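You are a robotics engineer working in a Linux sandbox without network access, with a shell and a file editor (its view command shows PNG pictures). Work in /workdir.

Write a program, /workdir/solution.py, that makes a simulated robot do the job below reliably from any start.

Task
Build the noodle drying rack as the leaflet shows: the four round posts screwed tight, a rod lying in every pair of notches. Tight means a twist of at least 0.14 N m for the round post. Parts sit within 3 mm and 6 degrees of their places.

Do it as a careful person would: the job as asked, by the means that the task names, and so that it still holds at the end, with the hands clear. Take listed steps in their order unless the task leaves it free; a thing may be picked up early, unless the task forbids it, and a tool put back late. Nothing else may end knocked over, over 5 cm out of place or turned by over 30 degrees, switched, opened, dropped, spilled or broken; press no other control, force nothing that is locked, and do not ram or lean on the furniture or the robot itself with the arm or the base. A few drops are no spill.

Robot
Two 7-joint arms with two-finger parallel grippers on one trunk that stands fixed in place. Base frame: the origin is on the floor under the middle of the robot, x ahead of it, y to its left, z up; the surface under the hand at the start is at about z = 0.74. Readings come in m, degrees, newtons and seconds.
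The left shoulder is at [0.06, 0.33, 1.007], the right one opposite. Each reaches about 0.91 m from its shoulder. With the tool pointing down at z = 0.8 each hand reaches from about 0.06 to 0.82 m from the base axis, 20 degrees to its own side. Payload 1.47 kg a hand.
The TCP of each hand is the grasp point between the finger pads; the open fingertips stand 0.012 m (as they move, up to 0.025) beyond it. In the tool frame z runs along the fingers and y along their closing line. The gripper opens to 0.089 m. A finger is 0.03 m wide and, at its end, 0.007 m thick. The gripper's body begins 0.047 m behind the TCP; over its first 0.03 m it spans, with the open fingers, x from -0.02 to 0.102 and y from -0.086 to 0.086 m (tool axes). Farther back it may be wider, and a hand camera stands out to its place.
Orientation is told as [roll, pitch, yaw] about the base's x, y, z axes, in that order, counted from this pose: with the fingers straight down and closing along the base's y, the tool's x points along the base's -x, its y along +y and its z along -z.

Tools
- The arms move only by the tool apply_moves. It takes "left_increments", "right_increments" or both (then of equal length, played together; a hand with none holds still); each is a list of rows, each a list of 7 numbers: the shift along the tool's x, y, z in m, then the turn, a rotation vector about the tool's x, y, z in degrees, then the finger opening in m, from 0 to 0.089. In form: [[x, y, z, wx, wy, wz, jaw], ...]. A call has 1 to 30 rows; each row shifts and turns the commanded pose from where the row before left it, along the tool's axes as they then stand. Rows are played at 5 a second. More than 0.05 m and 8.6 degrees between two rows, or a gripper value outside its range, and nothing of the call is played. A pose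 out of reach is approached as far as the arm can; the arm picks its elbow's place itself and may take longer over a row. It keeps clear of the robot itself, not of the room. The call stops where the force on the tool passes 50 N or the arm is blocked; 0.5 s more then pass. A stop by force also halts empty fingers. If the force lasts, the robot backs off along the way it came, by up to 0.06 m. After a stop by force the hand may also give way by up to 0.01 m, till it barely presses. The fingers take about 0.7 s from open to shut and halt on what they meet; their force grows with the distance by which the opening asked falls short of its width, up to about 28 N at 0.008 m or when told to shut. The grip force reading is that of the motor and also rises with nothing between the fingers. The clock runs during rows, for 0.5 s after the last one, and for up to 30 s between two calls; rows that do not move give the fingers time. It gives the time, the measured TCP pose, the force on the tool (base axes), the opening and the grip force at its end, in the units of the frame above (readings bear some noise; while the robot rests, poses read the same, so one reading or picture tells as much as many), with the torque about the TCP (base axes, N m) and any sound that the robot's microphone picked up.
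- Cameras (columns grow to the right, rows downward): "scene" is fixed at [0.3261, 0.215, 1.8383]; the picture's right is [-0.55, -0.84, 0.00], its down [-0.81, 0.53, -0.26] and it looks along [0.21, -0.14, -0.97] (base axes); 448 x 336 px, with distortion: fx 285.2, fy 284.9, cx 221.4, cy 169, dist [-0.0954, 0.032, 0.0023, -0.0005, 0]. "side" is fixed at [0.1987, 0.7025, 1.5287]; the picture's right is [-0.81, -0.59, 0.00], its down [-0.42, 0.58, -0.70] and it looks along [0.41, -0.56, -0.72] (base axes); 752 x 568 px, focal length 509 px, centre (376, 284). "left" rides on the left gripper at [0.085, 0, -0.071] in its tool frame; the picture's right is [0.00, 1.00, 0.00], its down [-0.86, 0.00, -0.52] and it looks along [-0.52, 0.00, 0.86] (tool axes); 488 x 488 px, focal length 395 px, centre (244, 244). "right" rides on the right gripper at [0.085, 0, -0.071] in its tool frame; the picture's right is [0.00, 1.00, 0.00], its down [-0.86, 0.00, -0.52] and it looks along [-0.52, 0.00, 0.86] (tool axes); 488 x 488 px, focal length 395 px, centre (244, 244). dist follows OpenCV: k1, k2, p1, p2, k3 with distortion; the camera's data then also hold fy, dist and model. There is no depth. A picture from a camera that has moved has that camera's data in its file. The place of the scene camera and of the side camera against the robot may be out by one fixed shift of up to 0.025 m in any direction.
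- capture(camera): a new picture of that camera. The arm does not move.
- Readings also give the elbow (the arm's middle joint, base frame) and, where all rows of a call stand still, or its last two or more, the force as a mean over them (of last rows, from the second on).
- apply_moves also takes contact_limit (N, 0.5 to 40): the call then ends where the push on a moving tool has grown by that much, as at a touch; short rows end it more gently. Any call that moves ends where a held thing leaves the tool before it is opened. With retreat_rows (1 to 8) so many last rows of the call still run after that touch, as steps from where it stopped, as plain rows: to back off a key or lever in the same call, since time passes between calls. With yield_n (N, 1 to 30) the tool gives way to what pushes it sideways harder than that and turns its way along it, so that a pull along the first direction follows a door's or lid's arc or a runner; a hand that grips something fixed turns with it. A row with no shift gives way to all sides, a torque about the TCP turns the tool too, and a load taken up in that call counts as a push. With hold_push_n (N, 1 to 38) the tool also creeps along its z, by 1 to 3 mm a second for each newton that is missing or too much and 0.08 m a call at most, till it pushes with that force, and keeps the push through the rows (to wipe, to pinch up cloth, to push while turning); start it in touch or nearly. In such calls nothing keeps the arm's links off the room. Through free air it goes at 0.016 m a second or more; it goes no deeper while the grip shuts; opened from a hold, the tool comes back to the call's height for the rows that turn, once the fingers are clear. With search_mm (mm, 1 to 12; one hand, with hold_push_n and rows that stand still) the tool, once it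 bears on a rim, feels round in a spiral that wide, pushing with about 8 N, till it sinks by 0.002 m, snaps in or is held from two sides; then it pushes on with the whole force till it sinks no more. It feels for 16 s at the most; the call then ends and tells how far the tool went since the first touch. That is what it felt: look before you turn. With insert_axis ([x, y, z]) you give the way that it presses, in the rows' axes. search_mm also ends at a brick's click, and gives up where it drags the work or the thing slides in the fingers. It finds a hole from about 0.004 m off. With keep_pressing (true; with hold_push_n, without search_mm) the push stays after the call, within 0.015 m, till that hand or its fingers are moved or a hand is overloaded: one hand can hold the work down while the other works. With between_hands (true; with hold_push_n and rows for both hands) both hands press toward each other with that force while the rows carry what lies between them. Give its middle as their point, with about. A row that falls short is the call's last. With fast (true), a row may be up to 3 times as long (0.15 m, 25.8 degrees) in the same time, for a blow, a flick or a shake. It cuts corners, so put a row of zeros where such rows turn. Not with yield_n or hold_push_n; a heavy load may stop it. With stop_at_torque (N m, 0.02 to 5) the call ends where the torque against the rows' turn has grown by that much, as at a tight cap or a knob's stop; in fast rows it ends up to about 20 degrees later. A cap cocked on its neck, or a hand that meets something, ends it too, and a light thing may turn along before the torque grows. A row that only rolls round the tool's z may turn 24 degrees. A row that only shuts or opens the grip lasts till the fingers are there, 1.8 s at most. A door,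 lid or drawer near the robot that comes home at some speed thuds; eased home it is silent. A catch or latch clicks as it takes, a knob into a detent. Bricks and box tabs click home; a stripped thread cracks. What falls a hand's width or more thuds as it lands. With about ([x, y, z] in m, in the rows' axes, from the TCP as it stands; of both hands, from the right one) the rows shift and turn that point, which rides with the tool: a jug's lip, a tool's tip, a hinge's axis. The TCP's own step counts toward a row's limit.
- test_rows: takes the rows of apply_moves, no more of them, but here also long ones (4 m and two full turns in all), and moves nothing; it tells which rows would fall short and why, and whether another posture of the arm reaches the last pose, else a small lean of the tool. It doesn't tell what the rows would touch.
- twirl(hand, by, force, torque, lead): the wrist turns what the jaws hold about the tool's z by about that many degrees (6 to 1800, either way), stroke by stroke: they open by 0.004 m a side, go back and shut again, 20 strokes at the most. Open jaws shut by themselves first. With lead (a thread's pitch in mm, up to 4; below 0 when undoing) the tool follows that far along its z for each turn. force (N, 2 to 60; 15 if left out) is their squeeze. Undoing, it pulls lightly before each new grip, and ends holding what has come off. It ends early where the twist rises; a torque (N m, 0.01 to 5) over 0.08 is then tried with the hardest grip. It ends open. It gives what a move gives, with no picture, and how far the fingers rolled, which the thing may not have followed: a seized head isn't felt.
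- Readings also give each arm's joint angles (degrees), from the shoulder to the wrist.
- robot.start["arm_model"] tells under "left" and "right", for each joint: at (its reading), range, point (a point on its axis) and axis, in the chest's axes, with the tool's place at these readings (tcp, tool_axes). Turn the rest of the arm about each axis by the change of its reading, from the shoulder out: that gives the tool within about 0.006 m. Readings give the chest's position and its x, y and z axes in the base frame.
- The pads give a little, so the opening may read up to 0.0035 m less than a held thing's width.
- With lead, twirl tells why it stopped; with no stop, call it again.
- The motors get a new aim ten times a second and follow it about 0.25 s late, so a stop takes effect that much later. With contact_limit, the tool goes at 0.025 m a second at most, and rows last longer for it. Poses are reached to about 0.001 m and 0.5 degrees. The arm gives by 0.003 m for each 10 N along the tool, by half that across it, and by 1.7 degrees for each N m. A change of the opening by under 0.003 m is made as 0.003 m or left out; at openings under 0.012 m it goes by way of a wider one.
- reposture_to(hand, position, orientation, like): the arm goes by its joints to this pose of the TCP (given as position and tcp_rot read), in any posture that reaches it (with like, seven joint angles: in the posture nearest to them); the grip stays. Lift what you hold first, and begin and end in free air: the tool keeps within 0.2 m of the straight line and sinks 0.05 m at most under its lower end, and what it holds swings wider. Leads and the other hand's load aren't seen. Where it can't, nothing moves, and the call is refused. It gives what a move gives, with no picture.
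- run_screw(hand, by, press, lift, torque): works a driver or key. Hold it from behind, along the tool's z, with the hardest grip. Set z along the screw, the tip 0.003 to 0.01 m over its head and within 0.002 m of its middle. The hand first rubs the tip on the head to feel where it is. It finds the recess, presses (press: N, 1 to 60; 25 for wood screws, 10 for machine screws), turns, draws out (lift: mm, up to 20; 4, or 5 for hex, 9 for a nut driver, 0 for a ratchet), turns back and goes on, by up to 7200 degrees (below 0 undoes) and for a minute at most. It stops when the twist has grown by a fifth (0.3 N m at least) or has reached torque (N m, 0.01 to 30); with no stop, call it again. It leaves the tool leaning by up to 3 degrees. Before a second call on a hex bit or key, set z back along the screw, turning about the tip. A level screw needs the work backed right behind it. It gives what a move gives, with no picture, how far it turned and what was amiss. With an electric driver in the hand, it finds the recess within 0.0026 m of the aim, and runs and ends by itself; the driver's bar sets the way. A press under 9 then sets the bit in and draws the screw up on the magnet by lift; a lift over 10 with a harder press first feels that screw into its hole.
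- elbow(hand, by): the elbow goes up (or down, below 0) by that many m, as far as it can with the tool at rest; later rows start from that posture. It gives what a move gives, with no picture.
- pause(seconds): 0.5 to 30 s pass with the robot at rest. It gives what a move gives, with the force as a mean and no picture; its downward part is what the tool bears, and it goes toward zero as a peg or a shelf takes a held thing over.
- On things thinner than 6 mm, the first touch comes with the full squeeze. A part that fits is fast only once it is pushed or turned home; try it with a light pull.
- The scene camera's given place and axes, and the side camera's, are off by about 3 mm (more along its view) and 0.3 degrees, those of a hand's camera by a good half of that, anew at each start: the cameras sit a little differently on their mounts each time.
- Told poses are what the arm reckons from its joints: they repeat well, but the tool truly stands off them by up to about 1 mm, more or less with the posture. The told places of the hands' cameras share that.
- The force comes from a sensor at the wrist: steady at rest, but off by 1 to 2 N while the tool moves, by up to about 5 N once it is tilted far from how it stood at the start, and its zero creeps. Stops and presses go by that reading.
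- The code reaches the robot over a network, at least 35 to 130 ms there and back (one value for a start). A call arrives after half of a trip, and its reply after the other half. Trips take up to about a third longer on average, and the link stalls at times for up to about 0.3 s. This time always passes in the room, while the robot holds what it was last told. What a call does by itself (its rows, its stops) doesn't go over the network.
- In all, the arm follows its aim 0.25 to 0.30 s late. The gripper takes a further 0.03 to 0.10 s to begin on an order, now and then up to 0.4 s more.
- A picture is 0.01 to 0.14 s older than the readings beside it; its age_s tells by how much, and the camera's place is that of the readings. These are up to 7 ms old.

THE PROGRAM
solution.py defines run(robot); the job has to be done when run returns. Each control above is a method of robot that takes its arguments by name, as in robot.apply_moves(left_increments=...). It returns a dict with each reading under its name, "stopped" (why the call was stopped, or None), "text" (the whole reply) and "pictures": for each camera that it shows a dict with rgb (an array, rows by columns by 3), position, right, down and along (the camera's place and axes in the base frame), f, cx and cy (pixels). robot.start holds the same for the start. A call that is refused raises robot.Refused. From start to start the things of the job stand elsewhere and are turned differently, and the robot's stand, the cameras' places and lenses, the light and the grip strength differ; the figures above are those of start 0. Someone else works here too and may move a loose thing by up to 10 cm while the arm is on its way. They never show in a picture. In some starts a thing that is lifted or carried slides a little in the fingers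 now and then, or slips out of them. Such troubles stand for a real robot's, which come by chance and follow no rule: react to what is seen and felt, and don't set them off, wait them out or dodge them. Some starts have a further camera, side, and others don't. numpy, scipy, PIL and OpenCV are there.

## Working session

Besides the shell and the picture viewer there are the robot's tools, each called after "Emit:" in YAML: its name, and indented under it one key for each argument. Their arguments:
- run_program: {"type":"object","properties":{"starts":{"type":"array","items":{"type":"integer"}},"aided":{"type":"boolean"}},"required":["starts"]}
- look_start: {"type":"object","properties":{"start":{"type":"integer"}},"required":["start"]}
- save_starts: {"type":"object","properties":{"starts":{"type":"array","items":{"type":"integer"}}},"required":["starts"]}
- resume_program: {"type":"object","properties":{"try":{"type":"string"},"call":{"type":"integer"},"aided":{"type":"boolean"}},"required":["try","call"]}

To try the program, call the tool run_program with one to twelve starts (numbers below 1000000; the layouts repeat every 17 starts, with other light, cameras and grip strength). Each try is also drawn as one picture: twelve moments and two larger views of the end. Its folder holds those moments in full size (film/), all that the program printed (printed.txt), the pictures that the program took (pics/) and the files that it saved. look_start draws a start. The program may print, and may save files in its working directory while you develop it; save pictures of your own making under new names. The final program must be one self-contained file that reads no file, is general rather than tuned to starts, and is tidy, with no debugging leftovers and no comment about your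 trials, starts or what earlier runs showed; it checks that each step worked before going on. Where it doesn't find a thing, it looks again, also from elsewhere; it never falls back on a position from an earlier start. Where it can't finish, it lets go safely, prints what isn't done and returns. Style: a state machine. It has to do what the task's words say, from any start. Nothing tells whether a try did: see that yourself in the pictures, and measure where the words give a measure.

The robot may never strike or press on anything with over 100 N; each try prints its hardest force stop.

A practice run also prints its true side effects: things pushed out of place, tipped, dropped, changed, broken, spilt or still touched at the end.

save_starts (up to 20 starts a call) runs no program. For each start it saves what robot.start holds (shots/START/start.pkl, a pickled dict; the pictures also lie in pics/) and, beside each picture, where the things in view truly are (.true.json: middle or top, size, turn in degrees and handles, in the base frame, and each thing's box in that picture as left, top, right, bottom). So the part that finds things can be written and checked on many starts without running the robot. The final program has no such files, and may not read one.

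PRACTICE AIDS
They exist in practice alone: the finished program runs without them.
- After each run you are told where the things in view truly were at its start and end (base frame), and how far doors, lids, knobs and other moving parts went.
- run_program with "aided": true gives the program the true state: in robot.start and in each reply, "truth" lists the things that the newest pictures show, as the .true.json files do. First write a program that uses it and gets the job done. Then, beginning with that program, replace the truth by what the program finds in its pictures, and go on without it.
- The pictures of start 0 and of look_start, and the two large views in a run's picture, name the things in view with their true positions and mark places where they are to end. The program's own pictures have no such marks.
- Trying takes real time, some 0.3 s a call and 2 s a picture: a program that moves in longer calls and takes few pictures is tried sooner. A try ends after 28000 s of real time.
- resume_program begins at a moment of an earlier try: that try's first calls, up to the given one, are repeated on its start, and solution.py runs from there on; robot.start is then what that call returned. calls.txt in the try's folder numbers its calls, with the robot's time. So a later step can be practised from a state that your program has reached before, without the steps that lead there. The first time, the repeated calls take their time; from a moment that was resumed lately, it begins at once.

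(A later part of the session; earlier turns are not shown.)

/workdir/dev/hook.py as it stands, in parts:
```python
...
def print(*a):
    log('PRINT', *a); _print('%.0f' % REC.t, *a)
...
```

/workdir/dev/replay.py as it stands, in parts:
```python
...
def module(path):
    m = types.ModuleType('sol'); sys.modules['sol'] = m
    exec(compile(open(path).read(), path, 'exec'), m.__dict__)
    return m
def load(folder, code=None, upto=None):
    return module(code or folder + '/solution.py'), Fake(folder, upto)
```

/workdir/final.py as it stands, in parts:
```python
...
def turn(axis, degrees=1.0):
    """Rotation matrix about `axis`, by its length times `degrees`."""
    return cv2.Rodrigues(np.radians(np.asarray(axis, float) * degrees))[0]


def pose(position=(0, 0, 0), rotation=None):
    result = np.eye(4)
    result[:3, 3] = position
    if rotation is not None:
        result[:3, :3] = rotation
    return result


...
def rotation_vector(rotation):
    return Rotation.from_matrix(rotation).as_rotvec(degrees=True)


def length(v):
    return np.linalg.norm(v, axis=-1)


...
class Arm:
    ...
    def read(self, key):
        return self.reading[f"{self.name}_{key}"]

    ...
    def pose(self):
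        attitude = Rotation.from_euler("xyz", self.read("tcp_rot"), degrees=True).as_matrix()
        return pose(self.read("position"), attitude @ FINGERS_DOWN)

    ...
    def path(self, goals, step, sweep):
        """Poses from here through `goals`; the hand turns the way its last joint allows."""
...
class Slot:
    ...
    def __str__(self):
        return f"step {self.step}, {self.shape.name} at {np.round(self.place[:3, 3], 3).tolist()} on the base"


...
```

```bash
cd /workdir && for d in runs/015_* runs/006_*; do echo $d $(stat -c %y $d/printed.txt | cut -c12-19) $(tail -1 $d/printed.txt | cut -c1-80); done; sed -n 790,1000p runs/016_start0/log.txt | cut -c1-200 | grep -v "capture" | sed -e 's/ on the base//' -e 's/stopped in row \([0-9]*\) (.* hand): the force on.*/TOUCH \1/' | grep -v "fit r[a][i]l\|fit rod" | sed -n 20,140p
```

```text
runs/015_start1 18:33:45
runs/015_start10 18:33:44
runs/015_start14 18:33:58
runs/015_start15 18:33:44
runs/015_start16 18:33:58
runs/015_start2 18:33:44
runs/015_start4 18:33:59
runs/015_start5 18:34:19
runs/015_start7 18:34:16
runs/015_start9 18:33:59
runs/006_start0 17:54:42
runs/006_start13 17:55:13
runs/006_start30 17:55:13
runs/006_start34 17:54:43
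runs/006_start47 17:55:12
runs/006_start51 17:54:42
runs/006_start64 17:55:12
runs/006_start68 17:54:42
 465   795.2     r 3 p [0.5894, -0.1891, 0.8768] [0.0, 0.0, -166.6] F [0.1, -0.3, -0.1] T [0.06, 0.03, 0.0] w 0.0213   
 465   795.2 CARRY right step 5, round post at [-0.125, -0.085, 0.111]
 466   797.8     r 9 p [0.5931, -0.1119, 1.0171] [0.0, -0.4, -160.9] F [0.0, -0.2, -0.1] T [0.05, -0.01, -0.01] w 0.0213   
 467   797.8       fit base 11 views 1 score 0.60 474 at [ 0.5805 -0.0757  0.8771] d [-0.5  0.4 -0.5] [0.  0.  0.7]
 467   797.8       fit round post 1 views 1 score 0.73 57 at [ 0.593  -0.1119  1.0031] d [-0.1  1.   0.1] [-0.3 -0.4 -0. ]
 467   797.8       fit round post 1 views 1 score 0.73 57 at [ 0.593  -0.1119  1.0031] d [-0.   1.1  0.3] [-0.3 -0.4 -0. ]
 467   797.8 SEAT right step 5, round post at [-0.125, -0.085, 0.111]
 468   800.4     r 9 p [0.5806, -0.0751, 0.9875] [-0.7, -0.3, -160.4] F [0.1, -0.4, -0.2] T [0.07, 0.03, -0.01] w 0.0213   
 469   801.3     r 1 p [0.5803, -0.0761, 0.9878] [-0.7, -0.3, -160.4] F [0.0, 0.0, -0.3] T [0.01, 0.02, -0.02] w 0.0213   
 470   802.1     r 1 p [0.5803, -0.076, 0.9876] [-0.7, -0.3, -160.4] F [0.0, 0.0, -0.3] T [0.02, 0.01, -0.02] w 0.0213   
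 471   804.7     r 10 p [0.5807, -0.0756, 0.9748] [-0.7, -0.3, -160.4] F [-0.2, -0.2, 0.8] T [0.04, -0.02, -0.01] w 0.0213 {'contact_limit': 4.0} TOUCH 10
 472   806.1     r 3 p [0.5807, -0.0756, 0.9748] [-0.7, -0.3, -160.4] F [-0.1, -0.3, 0.4] T [0.06, -0.02, 0.0] w 0.0371   
 473   807.5     r 4 p [0.5807, -0.0761, 1.0053] [-0.7, -0.2, -160.4] F [0.0, -0.1, 0.2] T [0.03, 0.01, -0.01] w 0.0371   
 474   808.9     r 4 p [0.581, -0.0759, 1.0497] [-0.7, -0.3, -160.4] F [0.2, -0.3, 0.0] T [0.06, 0.04, -0.01] w 0.0371   
 474   808.9 CHECK right step 5, round post at [-0.125, -0.085, 0.111]
 475   808.9       fit round post 1 views 1 score 0.75 88 at [ 0.58   -0.0753  0.9437] d [-0.4  0.4  0.1] [ 0.2 -0.1 -0. ]
 475   808.9 CHOOSE right step 5, round post at [-0.125, -0.085, 0.111]
 475   808.9 TIGHTEN right step 5, round post at [-0.125, -0.085, 0.111]
 476   810.0     r 1 p [0.5804, -0.0752, 1.0443] [0.2, -0.3, -153.9] F [-0.3, -0.2, 0.2] T [0.04, -0.02, -0.01] w 0.0371   
 477   810.0       fit base 12 views 1 score 0.62 425 at [ 0.58   -0.0753  0.9437] d [-0.4  0.6 -0.1] [ 0.   0.  -0.1]
 478   811.5     r 3 p [0.5795, -0.075, 1.0216] [0.0, 0.1, -153.9] F [0.2, -0.3, 0.5] T [0.05, 0.04, 0.0] w 0.0371   
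 479   814.9     r 14 p [0.5797, -0.0742, 0.9707] [0.0, 0.1, -153.9] F [-0.1, -0.2, 0.2] T [0.04, -0.01, -0.01] w 0.0371 {'contact_limit': 4.0}  
 480   818.1     r 13 p [0.579, -0.0748, 0.972] [0.2, 0.0, -58.0] F [-0.3, -0.3, 0.4] T [0.06, -0.04, -0.01] w 0.0371   
 481   819.3     r 1 p [0.5794, -0.0747, 0.9716] [0.2, 0.1, -58.1] F [-0.1, -0.2, 0.4] T [0.05, -0.03, -0.01] w 0.022   
 482   824.7     r 24 p [0.5801, -0.0744, 0.971] [0.1, -0.2, 110.1] F [0.4, 0.2, -0.2] T [0.19, -0.14, 0.0] w 0.022 {'stop_at_torque': 0.14}  
 483   825.7     r 1 p [0.5798, -0.0754, 0.9712] [0.1, -0.2, 110.1] F [-0.1, -0.4, 0.0] T [0.07, -0.01, -0.01] w 0.0367   
 484   831.4     r 25 p [0.5791, -0.0747, 0.9713] [-0.2, -0.4, -58.1] F [-0.2, 0.0, 0.3] T [0.01, -0.02, -0.01] w 0.0367   
 485   832.4     r 1 p [0.5791, -0.0736, 0.9718] [-0.1, -0.4, -58.2] F [0.1, -0.1, 0.3] T [0.02, -0.03, -0.01] w 0.0217   
 486   837.8     r 24 p [0.5797, -0.0757, 0.9711] [-0.3, -0.2, 109.8] F [0.1, -0.4, 3.2] T [0.06, 0.03, 0.01] w 0.0217 {'stop_at_torque': 0.14}  
 487   838.8     r 1 p [0.5796, -0.0748, 0.9702] [0.0, -0.2, 110.1] F [0.0, -0.3, 0.1] T [0.05, 0.0, -0.01] w 0.0367   
 488   844.4     r 25 p [0.58, -0.0754, 0.9715] [-0.1, 0.1, -57.9] F [0.0, -0.2, 0.4] T [0.04, 0.01, -0.01] w 0.0367   
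 489   845.5     r 1 p [0.5799, -0.0749, 0.9717] [-0.1, 0.1, -57.9] F [0.1, -0.2, 0.2] T [0.05, -0.01, -0.01] w 0.0217   
 490   850.9     r 24 p [0.5795, -0.075, 0.9712] [-0.2, -0.1, 109.9] F [0.8, 0.3, 0.0] T [0.12, -0.07, 0.01] w 0.0217 {'stop_at_torque': 0.14}  
 491   851.9     r 1 p [0.5795, -0.075, 0.9712] [0.1, 0.2, 109.9] F [-0.1, -0.3, 0.1] T [0.05, -0.02, -0.01] w 0.0374   
 492   857.5     r 25 p [0.579, -0.0751, 0.9714] [0.2, 0.0, -57.8] F [0.1, 0.0, 0.4] T [0.01, 0.03, 0.0] w 0.0374   
 493   858.8     r 1 p [0.5787, -0.0747, 0.9718] [0.2, 0.0, -57.9] F [0.4, 0.1, 0.6] T [0.01, 0.03, 0.0] w 0.022   
 494   864.2     r 24 p [0.5797, -0.0745, 0.9711] [-0.2, -0.1, 109.7] F [0.3, -0.5, 0.2] T [0.08, 0.01, 0.01] w 0.022 {'stop_at_torque': 0.14}  
 495   865.2     r 1 p [0.5797, -0.0745, 0.9711] [-0.2, -0.1, 109.8] F [0.0, -0.4, 0.3] T [0.06, 0.01, 0.0] w 0.0367   
 496   870.8     r 25 p [0.5802, -0.0745, 0.9701] [-0.2, 0.0, -57.8] F [0.1, -0.2, -0.5] T [0.04, 0.02, -0.01] w 0.0367   
 497   872.3     r 1 p [0.5801, -0.0743, 0.9712] [-0.2, 0.0, -57.8] F [0.0, -0.4, 0.2] T [0.05, 0.02, -0.01] w 0.0213   
 498   877.9     r 24 p [0.5794, -0.075, 0.9709] [-0.2, -0.2, 109.8] F [0.7, 0.4, 0.2] T [0.15, -0.06, 0.01] w 0.0213 {'stop_at_torque': 0.14}  
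 499   878.9     r 1 p [0.5795, -0.0751, 0.9709] [0.2, 0.1, 109.8] F [0.0, -0.2, 0.3] T [0.05, 0.0, -0.01] w 0.0371   
 500   884.5     r 25 p [0.5792, -0.0741, 0.9718] [0.3, 0.1, -57.7] F [-0.2, -0.4, 0.2] T [0.07, -0.02, -0.01] w 0.0371   
 501   885.7     r 1 p [0.5792, -0.0745, 0.9716] [0.2, 0.1, -57.8] F [0.1, -0.1, 0.2] T [0.0, 0.02, -0.01] w 0.022   
 502   891.1     r 24 p [0.5802, -0.0746, 0.9711] [0.0, -0.1, 109.8] F [0.7, 0.5, 0.1] T [0.11, -0.14, 0.01] w 0.022 {'stop_at_torque': 0.14}  
 503   892.1     r 1 p [0.58, -0.0746, 0.9711] [-0.1, -0.1, 109.8] F [0.0, 0.0, 0.1] T [0.01, 0.02, 0.0] w 0.0367   
 504   897.8     r 25 p [0.5792, -0.0742, 0.9716] [-0.1, -0.2, -57.9] F [0.0, -0.2, 0.1] T [0.05, 0.02, 0.0] w 0.0367   
 505   898.8     r 1 p [0.5794, -0.0744, 0.9716] [-0.1, -0.2, -58.0] F [0.2, -0.2, 0.1] T [0.04, 0.04, -0.01] w 0.0217   
 506   904.2     r 24 p [0.5793, -0.0748, 0.9712] [-0.2, -0.1, 110.0] F [0.2, -0.1, 0.4] T [0.05, 0.0, 0.0] w 0.0217 {'stop_at_torque': 0.14}  
 507   905.2     r 1 p [0.5793, -0.0749, 0.9712] [-0.2, -0.1, 110.0] F [0.1, -0.1, 0.0] T [0.02, 0.02, 0.0] w 0.0364   
 508   910.8     r 25 p [0.5789, -0.0746, 0.9705] [-0.3, 0.3, -57.9] F [-0.1, -0.2, 0.2] T [0.04, 0.0, -0.01] w 0.0367   
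 509   912.0     r 1 p [0.5796, -0.075, 0.9706] [-0.3, 0.3, -58.0] F [0.0, -0.2, 0.2] T [0.05, -0.04, 0.0] w 0.0217   
 510   915.8     r 24 p [0.58, -0.0744, 0.9712] [0.1, 0.0, -171.4] F [0.6, 0.1, 0.0] T [0.03, 0.03, -0.07] w 0.0213 {'stop_at_torque': 0.14} stopped in row 15 (right hand): the torque grew by the amou
 511   916.8     r 1 p [0.58, -0.0743, 0.9712] [0.1, 0.0, -171.4] F [0.1, -0.1, 0.0] T [0.03, 0.02, -0.01] w 0.0371   
 511   916.8 FINAL_TWIST right step 5, round post at [-0.125, -0.085, 0.111]
 512   917.6     r 1 p [0.5795, -0.0753, 0.9712] [0.1, 0.1, -169.6] F [-0.1, -0.5, 0.3] T [0.08, -0.01, -0.01] w 0.0371   
 513   919.1     r 4 p [0.5793, -0.074, 0.9711] [0.1, 0.0, -170.2] F [0.1, -0.6, 0.3] T [0.09, 0.02, 0.0] w 0.0371   
 514   920.3     r 1 p [0.5793, -0.0741, 0.9712] [0.1, 0.1, -170.1] F [0.1, -0.6, 0.3] T [0.09, 0.02, 0.01] w 0.0213   
 515   921.7     r 4 p [0.5798, -0.0746, 0.9712] [-0.1, -0.3, -173.0] F [-0.3, -0.4, 0.3] T [-0.05, -0.04, 0.12] w 0.0213   
 516   923.1     r 4 p [0.5795, -0.0743, 0.9711] [0.0, 0.1, -175.8] F [-0.5, 0.0, 0.3] T [0.14, 0.07, 0.13] w 0.0213   
 517   924.5     r 4 p [0.5793, -0.075, 0.9712] [-0.1, 0.1, -179.1] F [-0.2, -0.2, 0.2] T [0.14, 0.01, 0.16] w 0.0213   
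 518   926.0     r 4 p [0.5793, -0.0749, 0.9711] [-0.1, 0.1, 178.0] F [-0.2, -0.3, 0.2] T [0.08, -0.01, 0.2] w 0.0213   
 519   927.4     r 4 p [0.5793, -0.0743, 0.9712] [0.2, -0.1, 175.2] F [-0.3, -0.3, 0.4] T [0.05, -0.03, 0.21] w 0.0213   
 520   928.4     r 1 p [0.5802, -0.0748, 0.9711] [0.2, -0.1, 174.7] F [-0.2, -0.2, 0.2] T [0.03, -0.02, 0.0] w 0.0371   
 520   928.4     twist 0.210
 521   929.8     r 4 p [0.5796, -0.075, 1.0011] [0.2, -0.1, 174.7] F [-0.2, -0.4, 0.1] T [0.06, -0.02, 0.0] w 0.0371   
 522   931.2     r 4 p [0.5796, -0.0745, 1.0456] [0.2, -0.2, 174.7] F [0.0, -0.2, 0.0] T [0.04, 0.01, -0.01] w 0.0371   
 522   931.2 CHECK right step 5, round post at [-0.125, -0.085, 0.111]
 523   931.2       fit round post 1 views 1 score 0.70 87 at [ 0.5795 -0.0747  0.9394] d [-0.2  0.6  0. ] [-0.2 -0.1  0. ]
 523   931.2 CHOOSE right step 5, round post at [-0.125, -0.085, 0.111]
 524   931.2 APPROACH right step 5, round post at [0.125, -0.085, 0.111]
 524   931.2     plan right [ 0.5893 -0.2495  0.8114] cost 5.1 lean [14.8645  2.0118] [10.6564 10.3078] grip [-0.0202  0.      0.0904] detour False
 525   934.6     r 11 p [0.5864, -0.25, 0.9125] [-0.1, 15.1, -172.2] F [0.0, -0.5, 0.1] T [0.08, 0.0, 0.01] w 0.0371   
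 526   934.6       fit round post 1 views 1 score 0.84 87 at [ 0.5893 -0.2495  0.8114] d [-0.2  0.2 -0.4] [-0.   0.1 -0. ]
 526   934.6 GRASP right step 5, round post at [0.125, -0.085, 0.111]
 527   935.8     r 2 p [0.5847, -0.2498, 0.8998] [0.2, 14.8, -172.2] F [-0.2, -0.4, 0.2] T [0.07, -0.02, 0.01] w 0.0371   
 528   939.6     r 16 p [0.5863, -0.2497, 0.8405] [0.2, 14.8, -171.6] F [-0.1, -0.3, 0.1] T [0.05, -0.01, 0.0] w 0.0371 {'contact_limit': 4.0}  
 529   939.6       fit round post 1 views 1 score 0.86 87 at [ 0.5891 -0.2493  0.8111] d [-0.1  0.1 -0.3] [ 0.1 -0.2  0. ]
 530   941.0     r 1 p [0.5864, -0.2496, 0.8409] [-0.2, 15.3, -171.7] F [0.1, 0.0, 0.6] T [0.08, -0.02, 0.01] w 0.0217   
 531   942.2     r 3 p [0.5859, -0.2498, 0.8757] [-0.1, 15.2, -171.7] F [-0.3, -0.5, -0.4] T [0.08, -0.03, 0.02] w 0.0217   
 531   942.2 CARRY right step 5, round post at [0.125, -0.085, 0.111]
 532   944.5     r 20 p [0.5869, -0.2496, 1.0239] [-0.1, 15.1, -171.8] F [-0.1, -0.1, 0.0] T [0.03, -0.01, -0.01] w 0.0  stopped in row 9 (right hand): the held thing left the tool; the commanded pose
 532   944.5 PRINT stopped while trying to bring it over its place and look at both: stopped in row 9 (right hand): the held thing left the tool; the commanded pose is now the measured one
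 532   944.5 RECOVER right step 5, round post at [0.125, -0.085, 0.111]
 533   945.5     r 2 p [0.5869, -0.2495, 1.0242] [-0.1, 15.2, -171.7] F [0.0, -0.4, 0.2] T [0.08, 0.01, 0.01] w 0.0   
 533   945.5 PRINT a round post slipped out of the fingers
 534   946.7     r 1 p [0.587, -0.2496, 1.0242] [-0.1, 15.2, -171.7] F [-0.1, -0.5, 0.3] T [0.08, 0.0, 0.01] w 0.0367   
 535   948.6     r 6 p [0.5867, -0.2495, 1.0939] [-0.1, 15.2, -171.7] F [0.0, -0.4, -0.1] T [0.07, -0.01, 0.01] w 0.0367   
 535   948.6 SURVEY right step 5, round post at [0.125, -0.085, 0.111]
 536   951.0     r 9 p [0.463, -0.5016, 1.0871] [-0.2, 27.9, 169.0] F [-0.1, -0.3, -0.3] T [0.05, -0.03, 0.02] w 0.0889   
 538   952.9     r 6 p [0.6718, -0.5059, 1.0881] [0.3, 27.9, 172.3] F [-0.2, -0.7, 0.5] T [0.1, 0.02, 0.04] w 0.0889   
 540   955.0     r 6 p [0.6722, -0.3097, 1.0875] [0.3, 28.2, -179.0] F [-0.2, -0.9, -0.1] T [0.13, -0.02, 0.06] w 0.0889   
 542   957.2     r 7 p [0.461, -0.3108, 1.0872] [-0.4, 28.1, -178.9] F [-0.2, -0.2, 0.4] T [0.04, 0.01, 0.01] w 0.0889   
 544   959.2     r 6 p [0.4635, -0.1191, 1.0867] [0.0, 27.8, -167.0] F [-0.2, -0.2, 0.0] T [0.04, -0.02, 0.02] w 0.0889   
 546   961.9     r 6 p [0.6725, -0.1166, 1.0894] [0.2, 28.0, -170.4] F [-0.1, -0.5, 0.1] T [0.08, 0.0, 0.03] w 0.0889   
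 548   966.2     r 14 p [0.3619, -0.47, 1.1082] [-5.4, 14.0, 159.1] F [-0.4, -0.2, 0.1] T [0.04, -0.04, 0.0] w 0.0889   
 549   967.6     l 4 p [0.4625, 0.4062, 1.0868] [0.0, 27.6, -174.7] F [1.7, 0.6, -1.4] T [-0.07, 0.1, -0.03] w 0.0889   
 551   969.7     l 6 p [0.6707, 0.4069, 1.0881] [-0.5, 28.4, -176.9] F [1.5, 0.5, -1.7] T [-0.05, 0.07, -0.02] w 0.0889   
 553   971.6     l 6 p [0.6729, 0.2156, 1.0881] [0.0, 27.7, 175.3] F [1.9, 1.2, -1.2] T [-0.14, 0.15, -0.1] w 0.0889   
 555   973.8     l 7 p [0.4619, 0.2161, 1.0873] [0.1, 28.4, 172.3] F [2.0, -0.2, -0.7] T [0.01, 0.17, -0.03] w 0.0889   
 557   975.7     l 6 p [0.4635, 0.0228, 1.0874] [-0.1, 27.5, 162.2] F [1.9, 0.2, -1.5] T [-0.05, 0.12, -0.05] w 0.0889   
 559   977.8     l 6 p [0.6728, 0.0183, 1.0879] [0.3, 28.1, 166.6] F [1.6, 0.5, -1.0] T [-0.07, 0.14, -0.06] w 0.0889   
 560   977.8       fit base 12 views 12 score 0.56 6493 at [0.4816 0.0405 0.7524] d [1.7 0.2 1.3] [ 0.   0.  -0.6]
 561   982.3     l 10 p [0.3511, -0.0066, 1.2103] [0.1, 28.4, 157.0] F [1.7, 0.5, -1.5] T [-0.08, 0.12, -0.09] w 0.0889   
 563   983.9     l 4 p [0.3493, 0.1158, 1.2114] [-0.3, 27.9, 162.2] F [1.9, 0.3, -2.0] T [-0.07, 0.12, -0.05] w 0.0889   
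 565   985.5     l 4 p [0.4776, 0.114, 1.211] [0.2, 27.7, 167.1] F [1.5, 0.4, -1.5] T [-0.08, 0.09, -0.06] w 0.0889   
 567   987.1     l 4 p [0.4778, -0.0082, 1.2119] [-0.2, 28.2, 161.5] F [2.2, 0.9, -1.6] T [-0.13, 0.15, -0.1] w 0.0889   
 568   987.1       fit base 12 views 16 score 0.59 14882 at [0.4833 0.0407 0.7538] d [ 0.1  0.  -0.1] [0. 0. 0.]
 568   987.1       fit round post 1 views 16 score 0.49 496 at [ 0.5803 -0.0753  0.9406] d [-0.4  0.8 -0.2] [-0.4  0.3 -0. ]
 568   987.1       fit round post 1 views 16 score 0.48 503 at [ 0.5799 -0.0745  0.9404] d [ 0. -0. -0.] [0. 0. 0.]
 568   987.1       fit round post 1 views 16 score 0.48 503 at [ 0.5799 -0.0745  0.9404] d [ 0.  -0.1 -0.1] [-0.1 -0.   0. ]
 568   987.1       fit round post 1 views 16 score 0.48 503 at [ 0.5799 -0.0745  0.9404] d [ 0.1 -0.1 -0.1] [-0.1 -0.1  0. ]
 568   987.1 PRINT step 4, rod at [0.0, 0.017, 0.117]: out of place
 568   987.1 PRINT step 4, rod at [0.0, -0.017, 0.117]: out of place
 568   987.1       fit round post 1 views 16 score 0.71 394 at [ 0.5892 -0.3095  0.8111] d [ 0.1 -0.   0.2] [ 0.1 -0.2  0. ]
 568   987.1       fit round post 1 views 16 score 0.73 334 at [ 0.5895 -0.3696  0.8114] d [ 0.2  0.2 -1. ] [0.3 0.2 0. ]
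```

```bash
cd /workdir && cat > dev/r3.py <<'EOF'
import sys; sys.path.insert(0,'dev')
from replay import *
from scipy.spatial.transform import Rotation as R
m=module('final.py')
np.set_printoptions(precision=1,suppress=True,linewidth=200)
first,calls=pickle.load(open('runs/016_start0/calls.pkl','rb'))
def P(r,h): return m.pose(r[h+'_position'],R.from_euler('xyz',r[h+'_tcp_rot'],degrees=True).as_matrix()@m.FINGERS_DOWN)
last={'left':first,'right':first}; prev_err={'left':np.zeros(3),'right':np.zeros(3)}
rows=[]
for i,(n,k,r) in enumerate(calls):
    if n!='apply_moves' or isinstance(r,str): continue
    h='left' if 'left_increments' in k else 'right'
    p=s=P(last[h],h)
    for row in k[h+'_increments']: p=p@m.pose(row[:3],m.turn(row[3:6]))
    e=(P(r,h)-p)[:3,3]*1000; er=m.rotation_vector(P(r,h)[:3,:3]@p[:3,:3].T)
    d=(p-s)[:3,3]*1000
    dj=np.array(r[h+'_joint angles'])-np.array(last[h][h+'_joint angles'])
    if not r['stopped'] and 'hold_push_n' not in k: rows.append((i+1,h,d,e,prev_err[h].copy(),er,dj))
    prev_err[h]=e if not r['stopped'] else np.zeros(3)
    last={'left':r,'right':r}
E=np.array([r[3] for r in rows]);PE=np.array([r[4] for r in rows]);D=np.array([r[2] for r in rows])
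print('rms',E.std(0),'mean',E.mean(0)); print('corr with prev', [np.corrcoef(E[:,k],PE[:,k])[0,1].round(2) for k in range(3)])
for lo,hi in ((0,.01),(0.01,1),(1,3),(3,30),(30,70),(70,1000)):
    s=(m.length(D)>=lo)&(m.length(D)<hi); print(lo,hi,s.sum(),np.round(E[s].std(0),2).tolist(),np.round(E[s].mean(0),2).tolist(),[np.corrcoef(E[s,k],PE[s,k])[0,1].round(2) for k in range(3)])
for r in rows:
    if 96<r[0]<124 or 212<r[0]<220 or 279<r[0]<286: print(r[0],r[1][0],'d',r[2],'e',r[3],'er',r[5],'dj',r[6])
EOF
python3 dev/r3.py
```

```text
rms [0.7 0.6 1.3] mean [-0.  -0.   0.1]
corr with prev [np.float64(-0.17), np.float64(-0.14), np.float64(0.3)]
0 0.01 55 [0.28, 0.32, 0.29] [0.03, -0.01, 0.03] [np.float64(-0.47), np.float64(-0.48), np.float64(-0.56)]
0.01 1 67 [0.61, 0.46, 0.72] [-0.08, 0.01, -0.05] [np.float64(0.12), np.float64(-0.01), np.float64(0.81)]
1 3 36 [0.29, 0.27, 0.81] [0.19, -0.36, 1.3] [np.float64(0.44), np.float64(-0.24), np.float64(0.84)]
3 30 55 [0.91, 0.61, 1.78] [-0.08, -0.26, 0.52] [np.float64(-0.44), np.float64(-0.08), np.float64(0.52)]
30 70 123 [0.66, 0.69, 1.73] [-0.06, 0.06, -0.11] [np.float64(-0.05), np.float64(-0.11), np.float64(-0.0)]
70 1000 143 [0.92, 0.76, 0.98] [0.06, 0.07, -0.01] [np.float64(-0.15), np.float64(-0.23), np.float64(-0.35)]
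97 r d [ -2.   40.5 -28.7] e [-0.4  0.3 -0.3] er [-0.1  0.2  0.1] dj [  4.8  10.3  -0.9 -13.5  -0.5   4.3   1.6]
98 r d [ 0.5 -0.1  0.2] e [-0.5  0.1 -0.4] er [-0.  -0.   0.1] dj [0. 0. 0. 0. 0. 0. 0.]
99 r d [ 0.5 -0.1  0.4] e [ 0.5 -0.7  0.6] er [0. 0. 0.] dj [-0.1  0.   0.  -0.2  0.1  0.2 -0.1]
100 r d [-0.2  0.5 -0.3] e [0.4 0.6 0. ] er [0. 0. 0.] dj [ 0.2  0.4 -0.1 -0.5  0.   0.2 -0.1]
101 r d [-0.4 -0.3 -0.1] e [0.3 0.2 0. ] er [0. 0. 0.] dj [ 0.   0.   0.   0.1  0.  -0.1  0. ]
103 r d [-0.   0.   0.1] e [ 0.1 -0.  -0.1] er [0. 0. 0.] dj [0. 0. 0. 0. 0. 0. 0.]
104 r d [-3.7  0.  29.9] e [-0.3  0.9 -0.5] er [0. 0. 0.] dj [ 0.5 -1.7  0.2 -1.9  0.5  3.5 -0.4]
105 r d [-0.  0. 45.] e [ 0.4 -1.2 -0.4] er [-0.   0.1 -0. ] dj [ 0.8 -0.5 -0.1 -6.5  0.7  6.8 -1.3]
108 r d [  89.8 -483.2   -7.3] e [-2.7 -0.8  1.7] er [-0.2 -0.3 -0.3] dj [-43.7 -27.8  -8.1  43.9  14.  -13.  -45.2]
110 r d [  2.5   1.1 -12.4] e [1.  1.5 0.9] er [-0.1  0.1 -0.2] dj [ 0.5  1.7 -0.3 -0.8 -0.2 -0.3  1.8]
111 r d [ -1.   -1.5 -60.9] e [-1.   0.  -0.4] er [ 0.3 -0.1  0.3] dj [-0.3  3.5 -0.2  5.3 -0.1 -9.  -0.7]
113 r d [0. 0. 0.] e [ 1.  -0.5  0.5] er [0. 0. 0.] dj [ 0.   0.2  0.  -0.3  0.   0.1 -0.1]
114 r d [ 0.  0. 35.] e [-0.7  0.5  0.1] er [0. 0. 0.] dj [ 0.  -2.7  0.2 -2.   0.4  4.7 -0.1]
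115 r d [-147.1  232.   118. ] e [ 0.3  0.4 -1.1] er [-0.1 -0.2 -0.1] dj [ 13.6 -19.9  14.7   8.    0.3  12.2 -19.4]
116 r d [-146.4  232.  -100.8] e [-0.2 -0.   1. ] er [ 0.   0.3 -0. ] dj [ 18.3  20.   15.4  -5.8 -14.3  -8.7  -9.3]
118 r d [ 40.3   4.2 -17. ] e [ 0.4 -0.  -0.3] er [ 0.2 -0.1 -0.2] dj [ 0.7  6.4 -2.5 -6.8 -2.5  1.5 -2.4]
119 r d [-0.3 -0.2  0.2] e [0.4 0.2 0.2] er [ 0.1  0.  -0. ] dj [-0.1  0.   0.  -0.1  0.   0.   0. ]
120 r d [-0.4 -0.3  0. ] e [-0.  -0.7 -0.3] er [0. 0. 0.] dj [-0.1 -0.2  0.1  0.4  0.1 -0.1  0. ]
121 r d [-0.   0.3  0.2] e [ 0.  -0.3 -0.4] er [0. 0. 0.] dj [ 0.   0.   0.  -0.1  0.   0.   0. ]
122 r d [-0.1  0.3  0.3] e [-1.   0.4  0.9] er [0. 0. 0.] dj [ 0.1 -0.1  0.   0.   0.   0.1  0.1]
213 r d [-35.4  37.5 -31.7] e [-0.4 -0.3 -0.7] er [ 0.1 -0.1  0.2] dj [ 4.   1.4  0.   3.4 -0.8 -4.8  4.7]
214 r d [0.3 0.1 0.5] e [-0.2  0.6 -0.3] er [0.  0.  0.1] dj [ 0.1  0.2  0.  -0.3 -0.1  0.1  0. ]
215 r d [ 0.2 -0.4  0.4] e [-0.2  0.3  0.2] er [0. 0. 0.] dj [ 0.   0.  -0.1 -0.1  0.1  0.1  0. ]
216 r d [ 0.2 -0.3  0. ] e [ 0.7 -0.2 -0.3] er [0. 0. 0.] dj [ 0.   0.   0.   0.   0.   0.  -0.1]
217 r d [-0.4  0.1  0.2] e [-0.8 -0.3  0.5] er [0. 0. 0.] dj [-0.1 -0.3  0.1  0.3  0.   0.   0.1]
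219 r d [0. 0. 0.] e [-0.2  0.1  0.1] er [-0.3 -0.4  0. ] dj [ 0.3 -0.1 -0.2  0.1 -0.3  0.   0.3]
280 l d [ 36.8  33.5 -24.1] e [-0.8 -0.1  0.8] er [-0.1 -0.2  0.2] dj [-1.  -3.  -3.9 -1.  -3.3 -0.8 -3.5]
281 l d [ 0.5  0.1 -0.5] e [-0.6  0.   0.3] er [0. 0. 0.] dj [0. 0. 0. 0. 0. 0. 0.]
282 l d [ 0.6 -0.  -0.4] e [ 0.7  0.  -0.8] er [0. 0. 0.] dj [ 0.2 -0.2 -0.2 -0.2 -0.2 -0.1  0. ]
283 l d [-0.3  0.1  0.4] e [ 0.2 -0.2  0.6] er [0. 0. 0.] dj [-0.1  0.1  0.1  0.   0.1  0.1  0. ]
284 l d [-0.3  0.1 -0.3] e [ 0.3 -0.2  0.2] er [0. 0. 0.] dj [0. 0. 0. 0. 0. 0. 0.]
```

```bash
cd /workdir && cat > dev/r4.py <<'EOF'
import sys; sys.path.insert(0,'dev')
from replay import *
from scipy.spatial.transform import Rotation as R
m=module('final.py')
np.set_printoptions(precision=1,suppress=True,linewidth=200)
first,calls=pickle.load(open('runs/016_start0/calls.pkl','rb'))
def P(r,h): return m.pose(r[h+'_position'],R.from_euler('xyz',r[h+'_tcp_rot'],degrees=True).as_matrix()@m.FINGERS_DOWN)
cmd={h:P(first,h) for h in ('left','right')}; age={'left':0,'right':0}
for i,(n,k,r) in enumerate(calls[:130]):
    if n!='apply_moves' or isinstance(r,str): continue
    h='left' if 'left_increments' in k else 'right'
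    p=cmd[h]
    for row in k[h+'_increments']: p=p@m.pose(row[:3],m.turn(row[3:6]))
    e=(P(r,h)-p)[:3,3]*1000; er=m.rotation_vector(P(r,h)[:3,:3]@p[:3,:3].T)
    age[h]+=1
    print(i+1,h[0],age[h],len(k[h+'_increments']),e,er,'STOP' if r['stopped'] else '')
    cmd[h]=p
    if r['stopped'] or 'hold_push_n' in k: cmd[h]=P(r,h); age[h]=0
print(calls[79][2]['text']); print(calls[80][2]['text']); print(calls[189][2]['text'])
EOF
python3 dev/r4.py
```

```text
1 l 1 1 [ 0.  -0.1  0. ] [0. 0. 0.] 
2 l 2 29 [-0.4 -0.1 -0.6] [-0.1 -0.   0.1] 
3 r 1 8 [-0.3 -0.3 -0.2] [0. 0. 0.] 
4 r 2 29 [-0.3  0.2 -0.2] [ 0.2 -0.1 -0.1] 
5 r 3 4 [-0.3 -0.3  0.1] [-0.   0.1 -0. ] 
7 r 4 6 [ 0.3 -0.5 -0. ] [-0.   0.1 -0.4] 
9 r 5 6 [-0.2 -0.7  0.4] [-0.2  0.  -0.2] 
11 r 6 6 [-0.8 -0.4 -1.4] [ 0.1 -0.4 -0.4] 
13 r 7 6 [0.5 0.2 0.5] [-0.  -0.2 -0.4] 
15 r 8 6 [ 0.3 -0.6  0.9] [ 0.2 -0.   0.3] 
17 r 9 15 [ 0.9  0.7 -0. ] [ 0.1 -0.   0.1] 
18 l 3 4 [ 0.8  0.4 -0.2] [-0.1  0.3 -0. ] 
20 l 4 6 [-0.5  0.8  1.6] [ 0.2 -0.   0.3] 
22 l 5 6 [-0.1  1.1  0.3] [ 0.1 -0.2  0.1] 
24 l 6 6 [ 0.6 -0.  -0.2] [0.1 0.2 0. ] 
26 l 7 6 [0.3 0.  0.1] [-0.2  0.   0.2] 
28 l 8 6 [0.1 0.4 0.7] [-0.1 -0.  -0.1] 
30 l 9 7 [-0.6 -0.   1.2] [-0.  -0.4  0. ] 
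31 l 10 17 [ 0.5 -0.1 -0.4] [ 0.1  0.1 -0.2] 
33 l 11 17 [ 0.4 -0.3  0.5] [-0.   0.1  0.1] 
35 l 12 16 [0.2 0.1 0.2] [0.2 0.1 0. ] 
37 l 13 9 [ 0.   0.3 -0. ] [ 0.2  0.1 -0.1] 
38 l 14 14 [0.2 0.1 0.2] [-0.1 -0.  -0.1] 
39 r 10 16 [ 2.  -0.5  0.5] [-0.2 -0.   0.1] 
40 r 11 17 [1.  0.7 0. ] [ 0.1  0.2 -0.3] 
42 r 12 17 [1.3 0.3 0.1] [-0.1  0.2  0.1] 
44 r 13 16 [ 0.9  0.4 -0.2] [0.1 0.1 0.1] 
46 r 14 9 [ 1.   0.4 -0.1] [ 0.1  0.1 -0.1] 
50 r 15 26 [-0.  -0.3  0.1] [ 0.  -0.1 -0.4] 
51 l 15 17 [-0.  -0.   0.6] [0.1 0.1 0. ] 
53 l 16 2 [ 0.3  0.6 -0.2] [ 0.2 -0.   0.1] 
54 l 17 9 [-0.1  0.8  0.1] [ 0.3 -0.1  0.2] 
55 l 18 23 [5.9 2.7 4.3] [ 0.  -0.8  0. ] 
56 l 19 3 [ 0.2  0.3 -0.1] [-0.1 -0.2  0. ] 
57 l 20 1 [-0.4  0.2 -0.5] [-0.1 -0.2 -0.1] 
58 l 21 6 [ 0.1  0.3 -0.3] [-0.  -0.1  0. ] 
59 l 22 11 [-0.2  0.7  0.6] [-0.1 -0.  -0.1] 
61 l 23 4 [ 0.2 -0.1 -0.2] [ 0.1  0.  -0.1] 
63 l 24 4 [-0.5  0.6  0.2] [-0.1 -0.  -0.1] 
65 l 25 4 [0.4 0.9 0.8] [ 0.1 -0.1  0.2] 
68 l 26 15 [ 0.4 -0.4 -0. ] [ 0.2  0.1 -0.2] 
69 r 16 13 [ 0.5 -0.5  0.9] [ 0.  -0.2 -0.4] 
71 r 17 2 [-0.2 -0.3  0.1] [-0.1  0.2  0.2] 
72 r 18 16 [ 0.1 -0.4  0.4] [-0.1 -0.1 -0.2] 
74 r 19 1 [ 0.1 -0.3  0.7] [-0.1 -0.1 -0.2] 
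75 r 20 3 [-0.6 -0.2 -0.3] [-0.1 -0.1 -0.2] 
76 r 21 5 [ 0.1 -0.3 -0. ] [ 0.1  0.1 -0.3] 
78 r 22 9 [ 0.1 -0.1 -0.2] [ 0.   0.2 -0.1] 
79 r 23 1 [ 0.  -0.1  0.1] [ 0.   0.1 -0.1] 
80 r 24 13 [ 0.9 -0.2 17.6] [ 0.   0.1 -0.1] STOP
81 r 1 5 [ -3.8   3.2 -13.8] [-1.3 -0.7  0. ] STOP
82 r 1 3 [ 0.  -0.1 -0.2] [0. 0. 0.] 
83 r 2 4 [ 0.4 -0.7  0.6] [ 0.1 -0.1  0. ] 
84 r 3 4 [-0.1 -0.7 -0.5] [0.1 0.  0. ] 
87 r 4 6 [ 0.  -0.2 -0.9] [0.3 0.2 0.2] 
89 r 5 2 [ 0.7 -0.7 -1.1] [ 0.5 -0.   0.2] 
90 r 6 16 [ 0.6 -0.  -1.1] [0.2 0.1 0.1] 
92 r 7 1 [ 0.5 -0.  -1.5] [0.3 0.1 0.1] 
93 r 8 3 [ 0.  -0.8 -1.4] [0.3 0.1 0.1] 
94 r 9 17 [ 0.3 -0.6 -0. ] [0.  0.  0.2] 
95 r 10 17 [ 0.4 -0.9  0.7] [ 0.4 -0.1  0.1] 
97 r 11 9 [-0.  -0.4  0.7] [0.4 0.1 0.2] 
98 r 12 1 [-0.5 -0.3  0.3] [0.4 0.1 0.3] 
99 r 13 1 [ 0.  -1.1  1. ] [0.4 0.1 0.3] 
100 r 14 1 [ 0.4 -0.4  1. ] [0.4 0.1 0.3] 
101 r 15 1 [ 0.7 -0.2  1. ] [0.4 0.1 0.3] 
102 r 16 13 [-0.5 -0.4  4.1] [0.4 0.1 0.3] STOP
103 r 1 3 [ 0.1 -0.  -0.1] [0. 0. 0.] 
104 r 2 4 [-0.2  0.9 -0.6] [0. 0. 0.] 
105 r 3 4 [ 0.3 -0.4 -1. ] [-0.   0.1 -0. ] 
108 r 4 15 [-2.5 -1.2  0.6] [-0.2 -0.2 -0.3] 
110 r 5 2 [-1.4  0.3  1.5] [-0.3 -0.1 -0.5] 
111 r 6 16 [-2.3 -0.   1.1] [-0.  -0.2 -0.2] 
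113 r 7 1 [-1.3 -0.5  1.6] [-0.  -0.2 -0.2] 
114 r 8 3 [-2.2 -0.   1.7] [-0.  -0.2 -0.2] 
115 r 9 21 [-1.6  0.9 -0. ] [-0.1 -0.4 -0.3] 
116 r 10 20 [-0.1  1.3 -0.4] [-0.1 -0.1 -0.3] 
118 r 11 9 [ 0.3  1.1 -0.6] [ 0.1 -0.1 -0.5] 
119 r 12 1 [ 0.7  1.3 -0.4] [ 0.2 -0.1 -0.5] 
120 r 13 1 [ 0.7  0.7 -0.7] [ 0.2 -0.1 -0.5] 
121 r 14 1 [ 0.7  0.4 -1.1] [ 0.2 -0.1 -0.5] 
122 r 15 1 [-0.3  0.8 -0.2] [ 0.2 -0.1 -0.5] 
123 r 16 13 [0.4 0.4 5. ] [ 0.1 -0.1 -0.5] STOP
124 r 1 3 [ 0.1 -0.  -0.1] [0. 0. 0.] 
125 r 2 4 [-0.2  0.4  0.5] [ 0.1 -0.1  0. ] 
126 r 3 4 [-0.2  0.8  0.3] [-0.2  0.2  0.1] 
129 r 4 17 [2.  1.5 2.5] [0.  0.  0.2] 
time_s: 181.0
left_position: [0.3634, 0.4703, 1.1094]
left_tcp_rot: [5.1, 13.9, -159.8]
left_ft_force: [0.3, -0.1, -0.3]
left_ft_torque: [0.02, 0.03, 0.0]
left_width: 0.0889
left_grip_force: 0.1
left_joint angles: [24.7, -50.5, -32.8, 129.8, -24.7, 80.4, 19.6]
left_elbow: [-0.1079, 0.439, 1.2279]
right_position: [0.5834, -0.0746, 0.8735]
right_tcp_rot: [0.2, -0.4, -174.4]
right_ft_force: [-0.2, -0.4, 0.5]
right_ft_torque: [0.06, -0.01, 0.01]
right_width: 0.022
right_grip_force: 27.3
right_joint angles: [13.5, 27.7, 15.0, 96.2, -8.3, 57.6, 25.7]
right_elbow: [0.233, -0.2748, 1.2431]
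right joints allow a turn about the tool's z of: [160.0, -230.0]
chest position: [-0.0001, -0.0002, 1.0069]
chest axes: [[1.0, 0.0, 0.0], [0.0, 1.0, 0.0], [0.0, 0.0, 1.0]]
stopped in row 7 (right hand): the force on the tool changed by as much as was asked; the commanded pose now lies on the row's line, as far along as the tool got
time_s: 188.7
left_position: [0.3635, 0.4703, 1.1094]
left_tcp_rot: [5.1, 13.9, -159.8]
left_ft_force: [0.6, 0.0, -0.6]
left_mean force: [0.46, -0.08, -0.36]
left_ft_torque: [0.01, 0.05, 0.0]
left_width: 0.0889
left_grip_force: 0.0
left_joint angles: [24.7, -50.5, -32.7, 129.8, -24.7, 80.4, 19.6]
left_elbow: [-0.1079, 0.439, 1.2279]
right_position: [0.5796, -0.0714, 0.8597]
right_tcp_rot: [1.6, 0.2, -174.4]
right_ft_force: [-0.6, -0.5, 1.3]
right_mean force: [-0.66, -0.72, 6.56]
right_ft_torque: [0.07, 0.07, 0.0]
right_width: 0.022
right_grip_force: 28.3
right_joint angles: [14.9, 28.3, 14.2, 97.8, -10.0, 55.5, 27.7]
right_elbow: [0.2341, -0.2701, 1.2411]
right joints allow a turn about the tool's z of: [160.0, -230.0]
the right tool went since the first touch: [-0.004, 0.0028, -0.0138]
chest position: [0.0, -0.0002, 1.0069]
chest axes: [[1.0, 0.0, -0.0001], [0.0, 1.0, 0.0], [0.0001, 0.0, 1.0]]
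stopped in row 5 (right hand): it sank and bears again, or is held from two sides; the commanded pose is now the measured one
time_s: 377.5
left_position: [0.3616, 0.4697, 1.1115]
left_tcp_rot: [5.2, 14.1, -159.2]
left_ft_force: [0.7, 0.1, -0.5]
left_mean force: [0.71, 0.0, -0.51]
left_ft_torque: [0.0, 0.07, 0.0]
left_width: 0.0889
left_grip_force: 0.0
left_joint angles: [42.1, -60.7, -37.8, 128.3, -36.7, 89.1, 32.2]
left_elbow: [-0.0932, 0.5119, 1.186]
right_position: [0.4086, -0.0924, 0.8571]
right_tcp_rot: [-0.8, 8.3, -174.2]
right_ft_force: [0.9, 2.1, 5.9]
right_mean force: [-0.92, -1.73, 7.15]
right_ft_torque: [0.17, -0.15, 0.04]
right_width: 0.022
right_grip_force: 27.7
right_joint angles: [12.6, -4.0, 22.9, 143.4, -3.3, 32.7, 32.4]
right_elbow: [0.083, -0.3039, 1.3029]
right joints allow a turn about the tool's z of: [140.0, -210.0]
the right tool went since the first touch: [-0.0011, -0.0013, -0.0011]
chest position: [-0.0001, -0.0001, 1.0069]
chest axes: [[1.0, 0.0, 0.0], [0.0, 1.0, -0.0001], [0.0, 0.0001, 1.0]]
```

View /workdir/runs/016_start0/film.png

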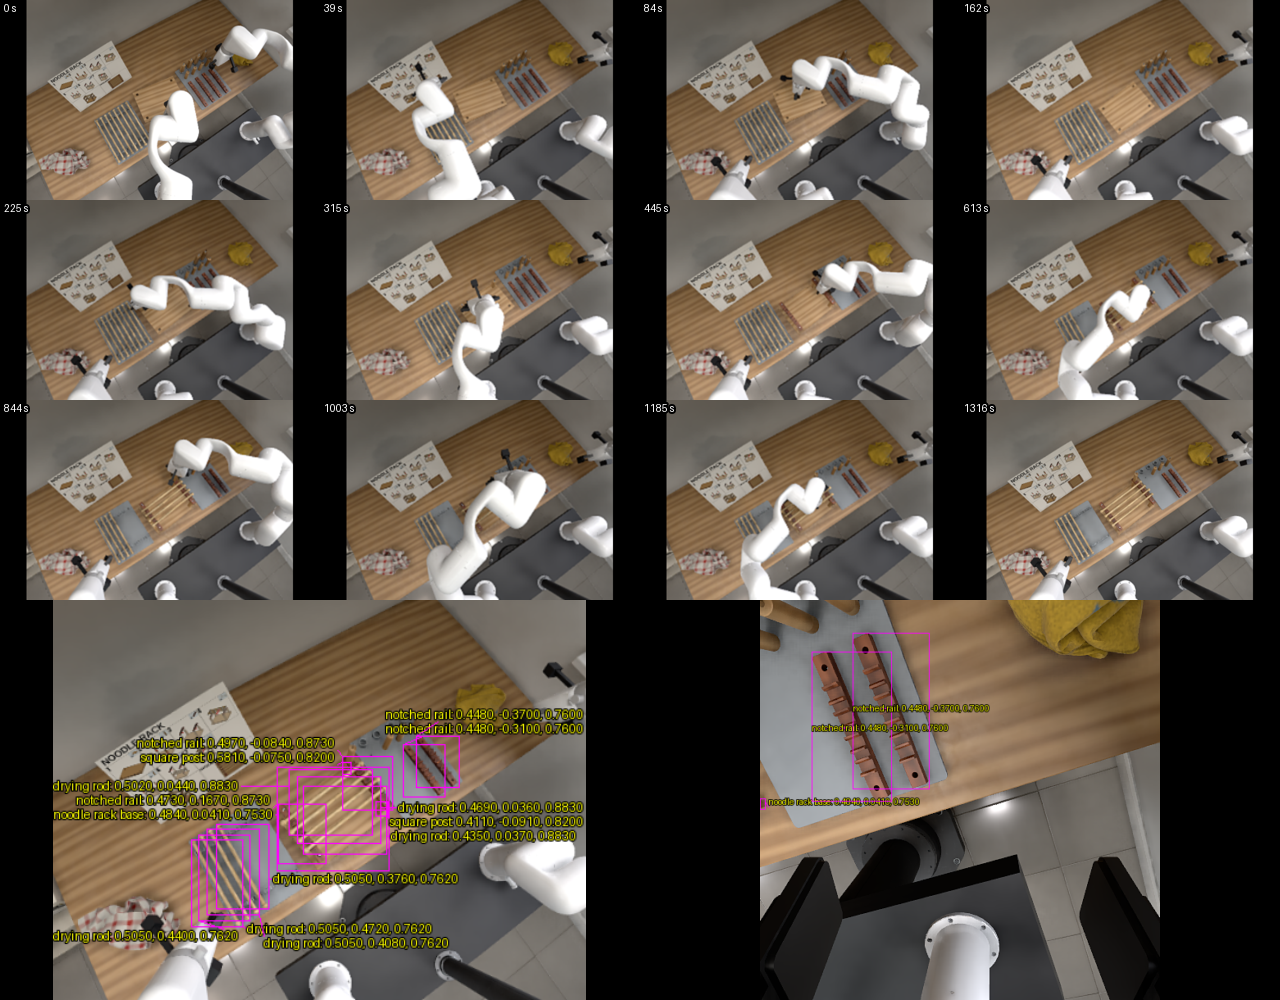

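```bash
cd /workdir && ls; ls runs/016_start0/film; python3 - <<'EOF'
import json,glob
f=sorted(glob.glob('shots/0/pics/*scene*.true.json')+glob.glob('shots/0/*scene*.true.json'))
print(f); print(open(f[0]).read()[:1500])
EOF
```

```text
__pycache__
build.sh
dev
final.py
mont.py
pics
runs
shots
solution.py
src
start0
summ.py
summ.txt
v
00_0s.png
01_39s.png
02_84s.png
03_162s.png
04_225s.png
05_315s.png
06_445s.png
07_613s.png
08_844s.png
09_1003s.png
10_1185s.png
11_1316s.png
['shots/0/pics/000_scene.true.json']
{"time_s": 0.0, "things": [{"name": "noodle rack base", "centre": [0.558, 0.048, 0.753], "size": [0.3, 0.22, 0.026], "yaw": -99.0, "tilt": 0, "foot_top_z": [0.74, 0.766], "box": [178, 128, 258, 207]}, {"name": "square post", "centre": [0.643, -0.19, 0.817], "size": [0.022, 0.022, 0.137], "yaw": -90.0, "tilt": 0, "foot_top_z": [0.748, 0.885], "box": [257, 105, 268, 122]}, {"name": "square post", "centre": [0.643, -0.25, 0.817], "size": [0.022, 0.022, 0.137], "yaw": -90.0, "tilt": 0, "foot_top_z": [0.748, 0.885], "box": [269, 97, 280, 116]}, {"name": "square post", "centre": [0.643, -0.31, 0.817], "size": [0.022, 0.022, 0.137], "yaw": -90.0, "tilt": 0, "foot_top_z": [0.748, 0.885], "box": [280, 91, 292, 109]}, {"name": "square post", "centre": [0.643, -0.37, 0.817], "size": [0.022, 0.022, 0.137], "yaw": -90.0, "tilt": 0, "foot_top_z": [0.748, 0.885], "box": [291, 83, 304, 102]}, {"name": "notched rail", "centre": [0.448, -0.19, 0.76], "size": [0.022, 0.204, 0.025], "yaw": -90.0, "tilt": 0, "foot_top_z": [0.748, 0.773], "box": [271, 136, 306, 180]}, {"name": "notched rail", "centre": [0.448, -0.25, 0.76], "size": [0.022, 0.204, 0.025], "yaw": -90.0, "tilt": 0, "foot_top_z": [0.748, 0.773], "box": [283, 129, 318, 173]}, {"name": "notched rail", "centre": [0.448, -0.31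, 0.76], "size": [0.022, 0.204, 0.025], "yaw": -90.0, "tilt": 0, "foot_top_z": [0.748, 0.773], "box": [294, 121, 329, 165]}, {"name": "notched rail", "centre": [0.448, -0.37, 0.76], "size": [0.022, 0.204, 0.025], "ya
```

```bash
cd /workdir && grep -n "jaws\|settle\|arm\.pose\|self\.pose" src/d_arm.py src/g_states.py src/f_plan.py | cut -c1-170
```

```text
src/d_arm.py:72:        poses, start = [], self.pose
src/d_arm.py:86:    def rows(self, poses, jaws=None):
src/d_arm.py:88:        rows, start = [], self.pose
src/d_arm.py:89:        for goal, jaw in zip(poses, jaws or itertools.repeat(self.jaw)):
src/d_arm.py:101:    def play(self, poses, jaws=None, **options):
src/d_arm.py:103:        rows = self.rows(poses, jaws)
src/d_arm.py:114:        if not stopped and length(self.pose[:3, 3] - poses[-1][:3, 3]) > 0.004:
src/d_arm.py:116:        if stopped or length(self.pose[:3, 3] - poses[-1][:3, 3]) > 0.008:
src/d_arm.py:123:        self.follow([self.within_reach(tool) for tool in self.path([shifted(self.pose, by * Z)], 0.012, 7.5)])
src/d_arm.py:129:    def settle(self, goal, point):
src/d_arm.py:132:            here = self.pose
src/d_arm.py:141:        self.play([self.pose])
src/d_arm.py:145:        in_hand = [fingers(self.pose, self.read("width"))]
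src/d_arm.py:147:            in_hand.append(Part(self.load.shape, self.pose @ self.load.pose))
src/g_states.py:105:        part = Part(arm.load.shape, arm.pose @ arm.load.pose)
src/g_states.py:107:        tool = released(arm.pose, part.shape)
src/g_states.py:125:            self.arm.rise(max(1.08 - self.arm.pose[2, 3], 0.0))
src/g_states.py:184:                scene.move_rack(arm.pose @ inverse(push.tools[1]))
src/g_states.py:185:                arm.move(arm.within_reach(arm.pose @ inverse(push.tools[1]) @ push.tools[0]), step=0.005)
src/g_states.py:246:            if arm.pose[2, 3] - pick[2, 3] > 0.004:
src/g_states.py:252:        aside = (part.pose @ inverse(grip) - arm.pose)[:3, 3] @ arm.pose[:3, 1]
src/g_states.py:254:            arm.move(arm.pose @ pose(aside * Y))
src/g_states.py:260:        arm.load = Part(part.shape, inverse(arm.pose) @ part.pose)
src/g_states.py:286:        held = Part(slot.shape, arm.pose @ arm.load.pose)
src/g_states.py:287:        frame = arm.pose @ pose((finger_tip(0.0) - PAD) * Z)
src/g_states.py:291:            arm.load.pose = inverse(arm.pose) @ found.motion @ held.pose
src/g_states.py:300:        arm.settle(above, arm.load.pose[:3, 3])
src/g_states.py:303:            return carried(arm.pose, arm.load.pose[:3, 3])[2] - self.scene.target(slot)[2, 3] - rest
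src/g_states.py:305:        down = shifted(arm.pose, (-0.005 - gap()) * Z)
src/g_states.py:308:            arm.play([arm.pose] * 5, hold_push_n=8, search_mm=3, insert_axis=(-arm.pose[2, :3]).tolist())
src/g_states.py:321:        held, obstacles = Part(arm.load.shape, arm.pose @ arm.load.pose), scene.obstacles()
src/g_states.py:369:            reached = np.argmax([np.sum(tool[:3, :3] * arm.pose[:3, :3]) for tool in stroke])
src/g_states.py:378:        arm.move(arm.within_reach(arm.pose @ pose(-0.03 * Z)), step=0.008)
src/g_states.py:391:            return arm.read("ft_torque")[2] + np.cross(arm.pose[:3, 3] - axis, arm.read("ft_force"))[2]
src/g_states.py:393:        reached = np.argmax([np.sum(tool[:3, :3] * arm.pose[:3, :3]) for tool in stroke])
src/g_states.py:416:        arm.play([arm.pose] * 2)
src/f_plan.py:149:    start, obstacles = arm.pose, scene.obstacles()
```

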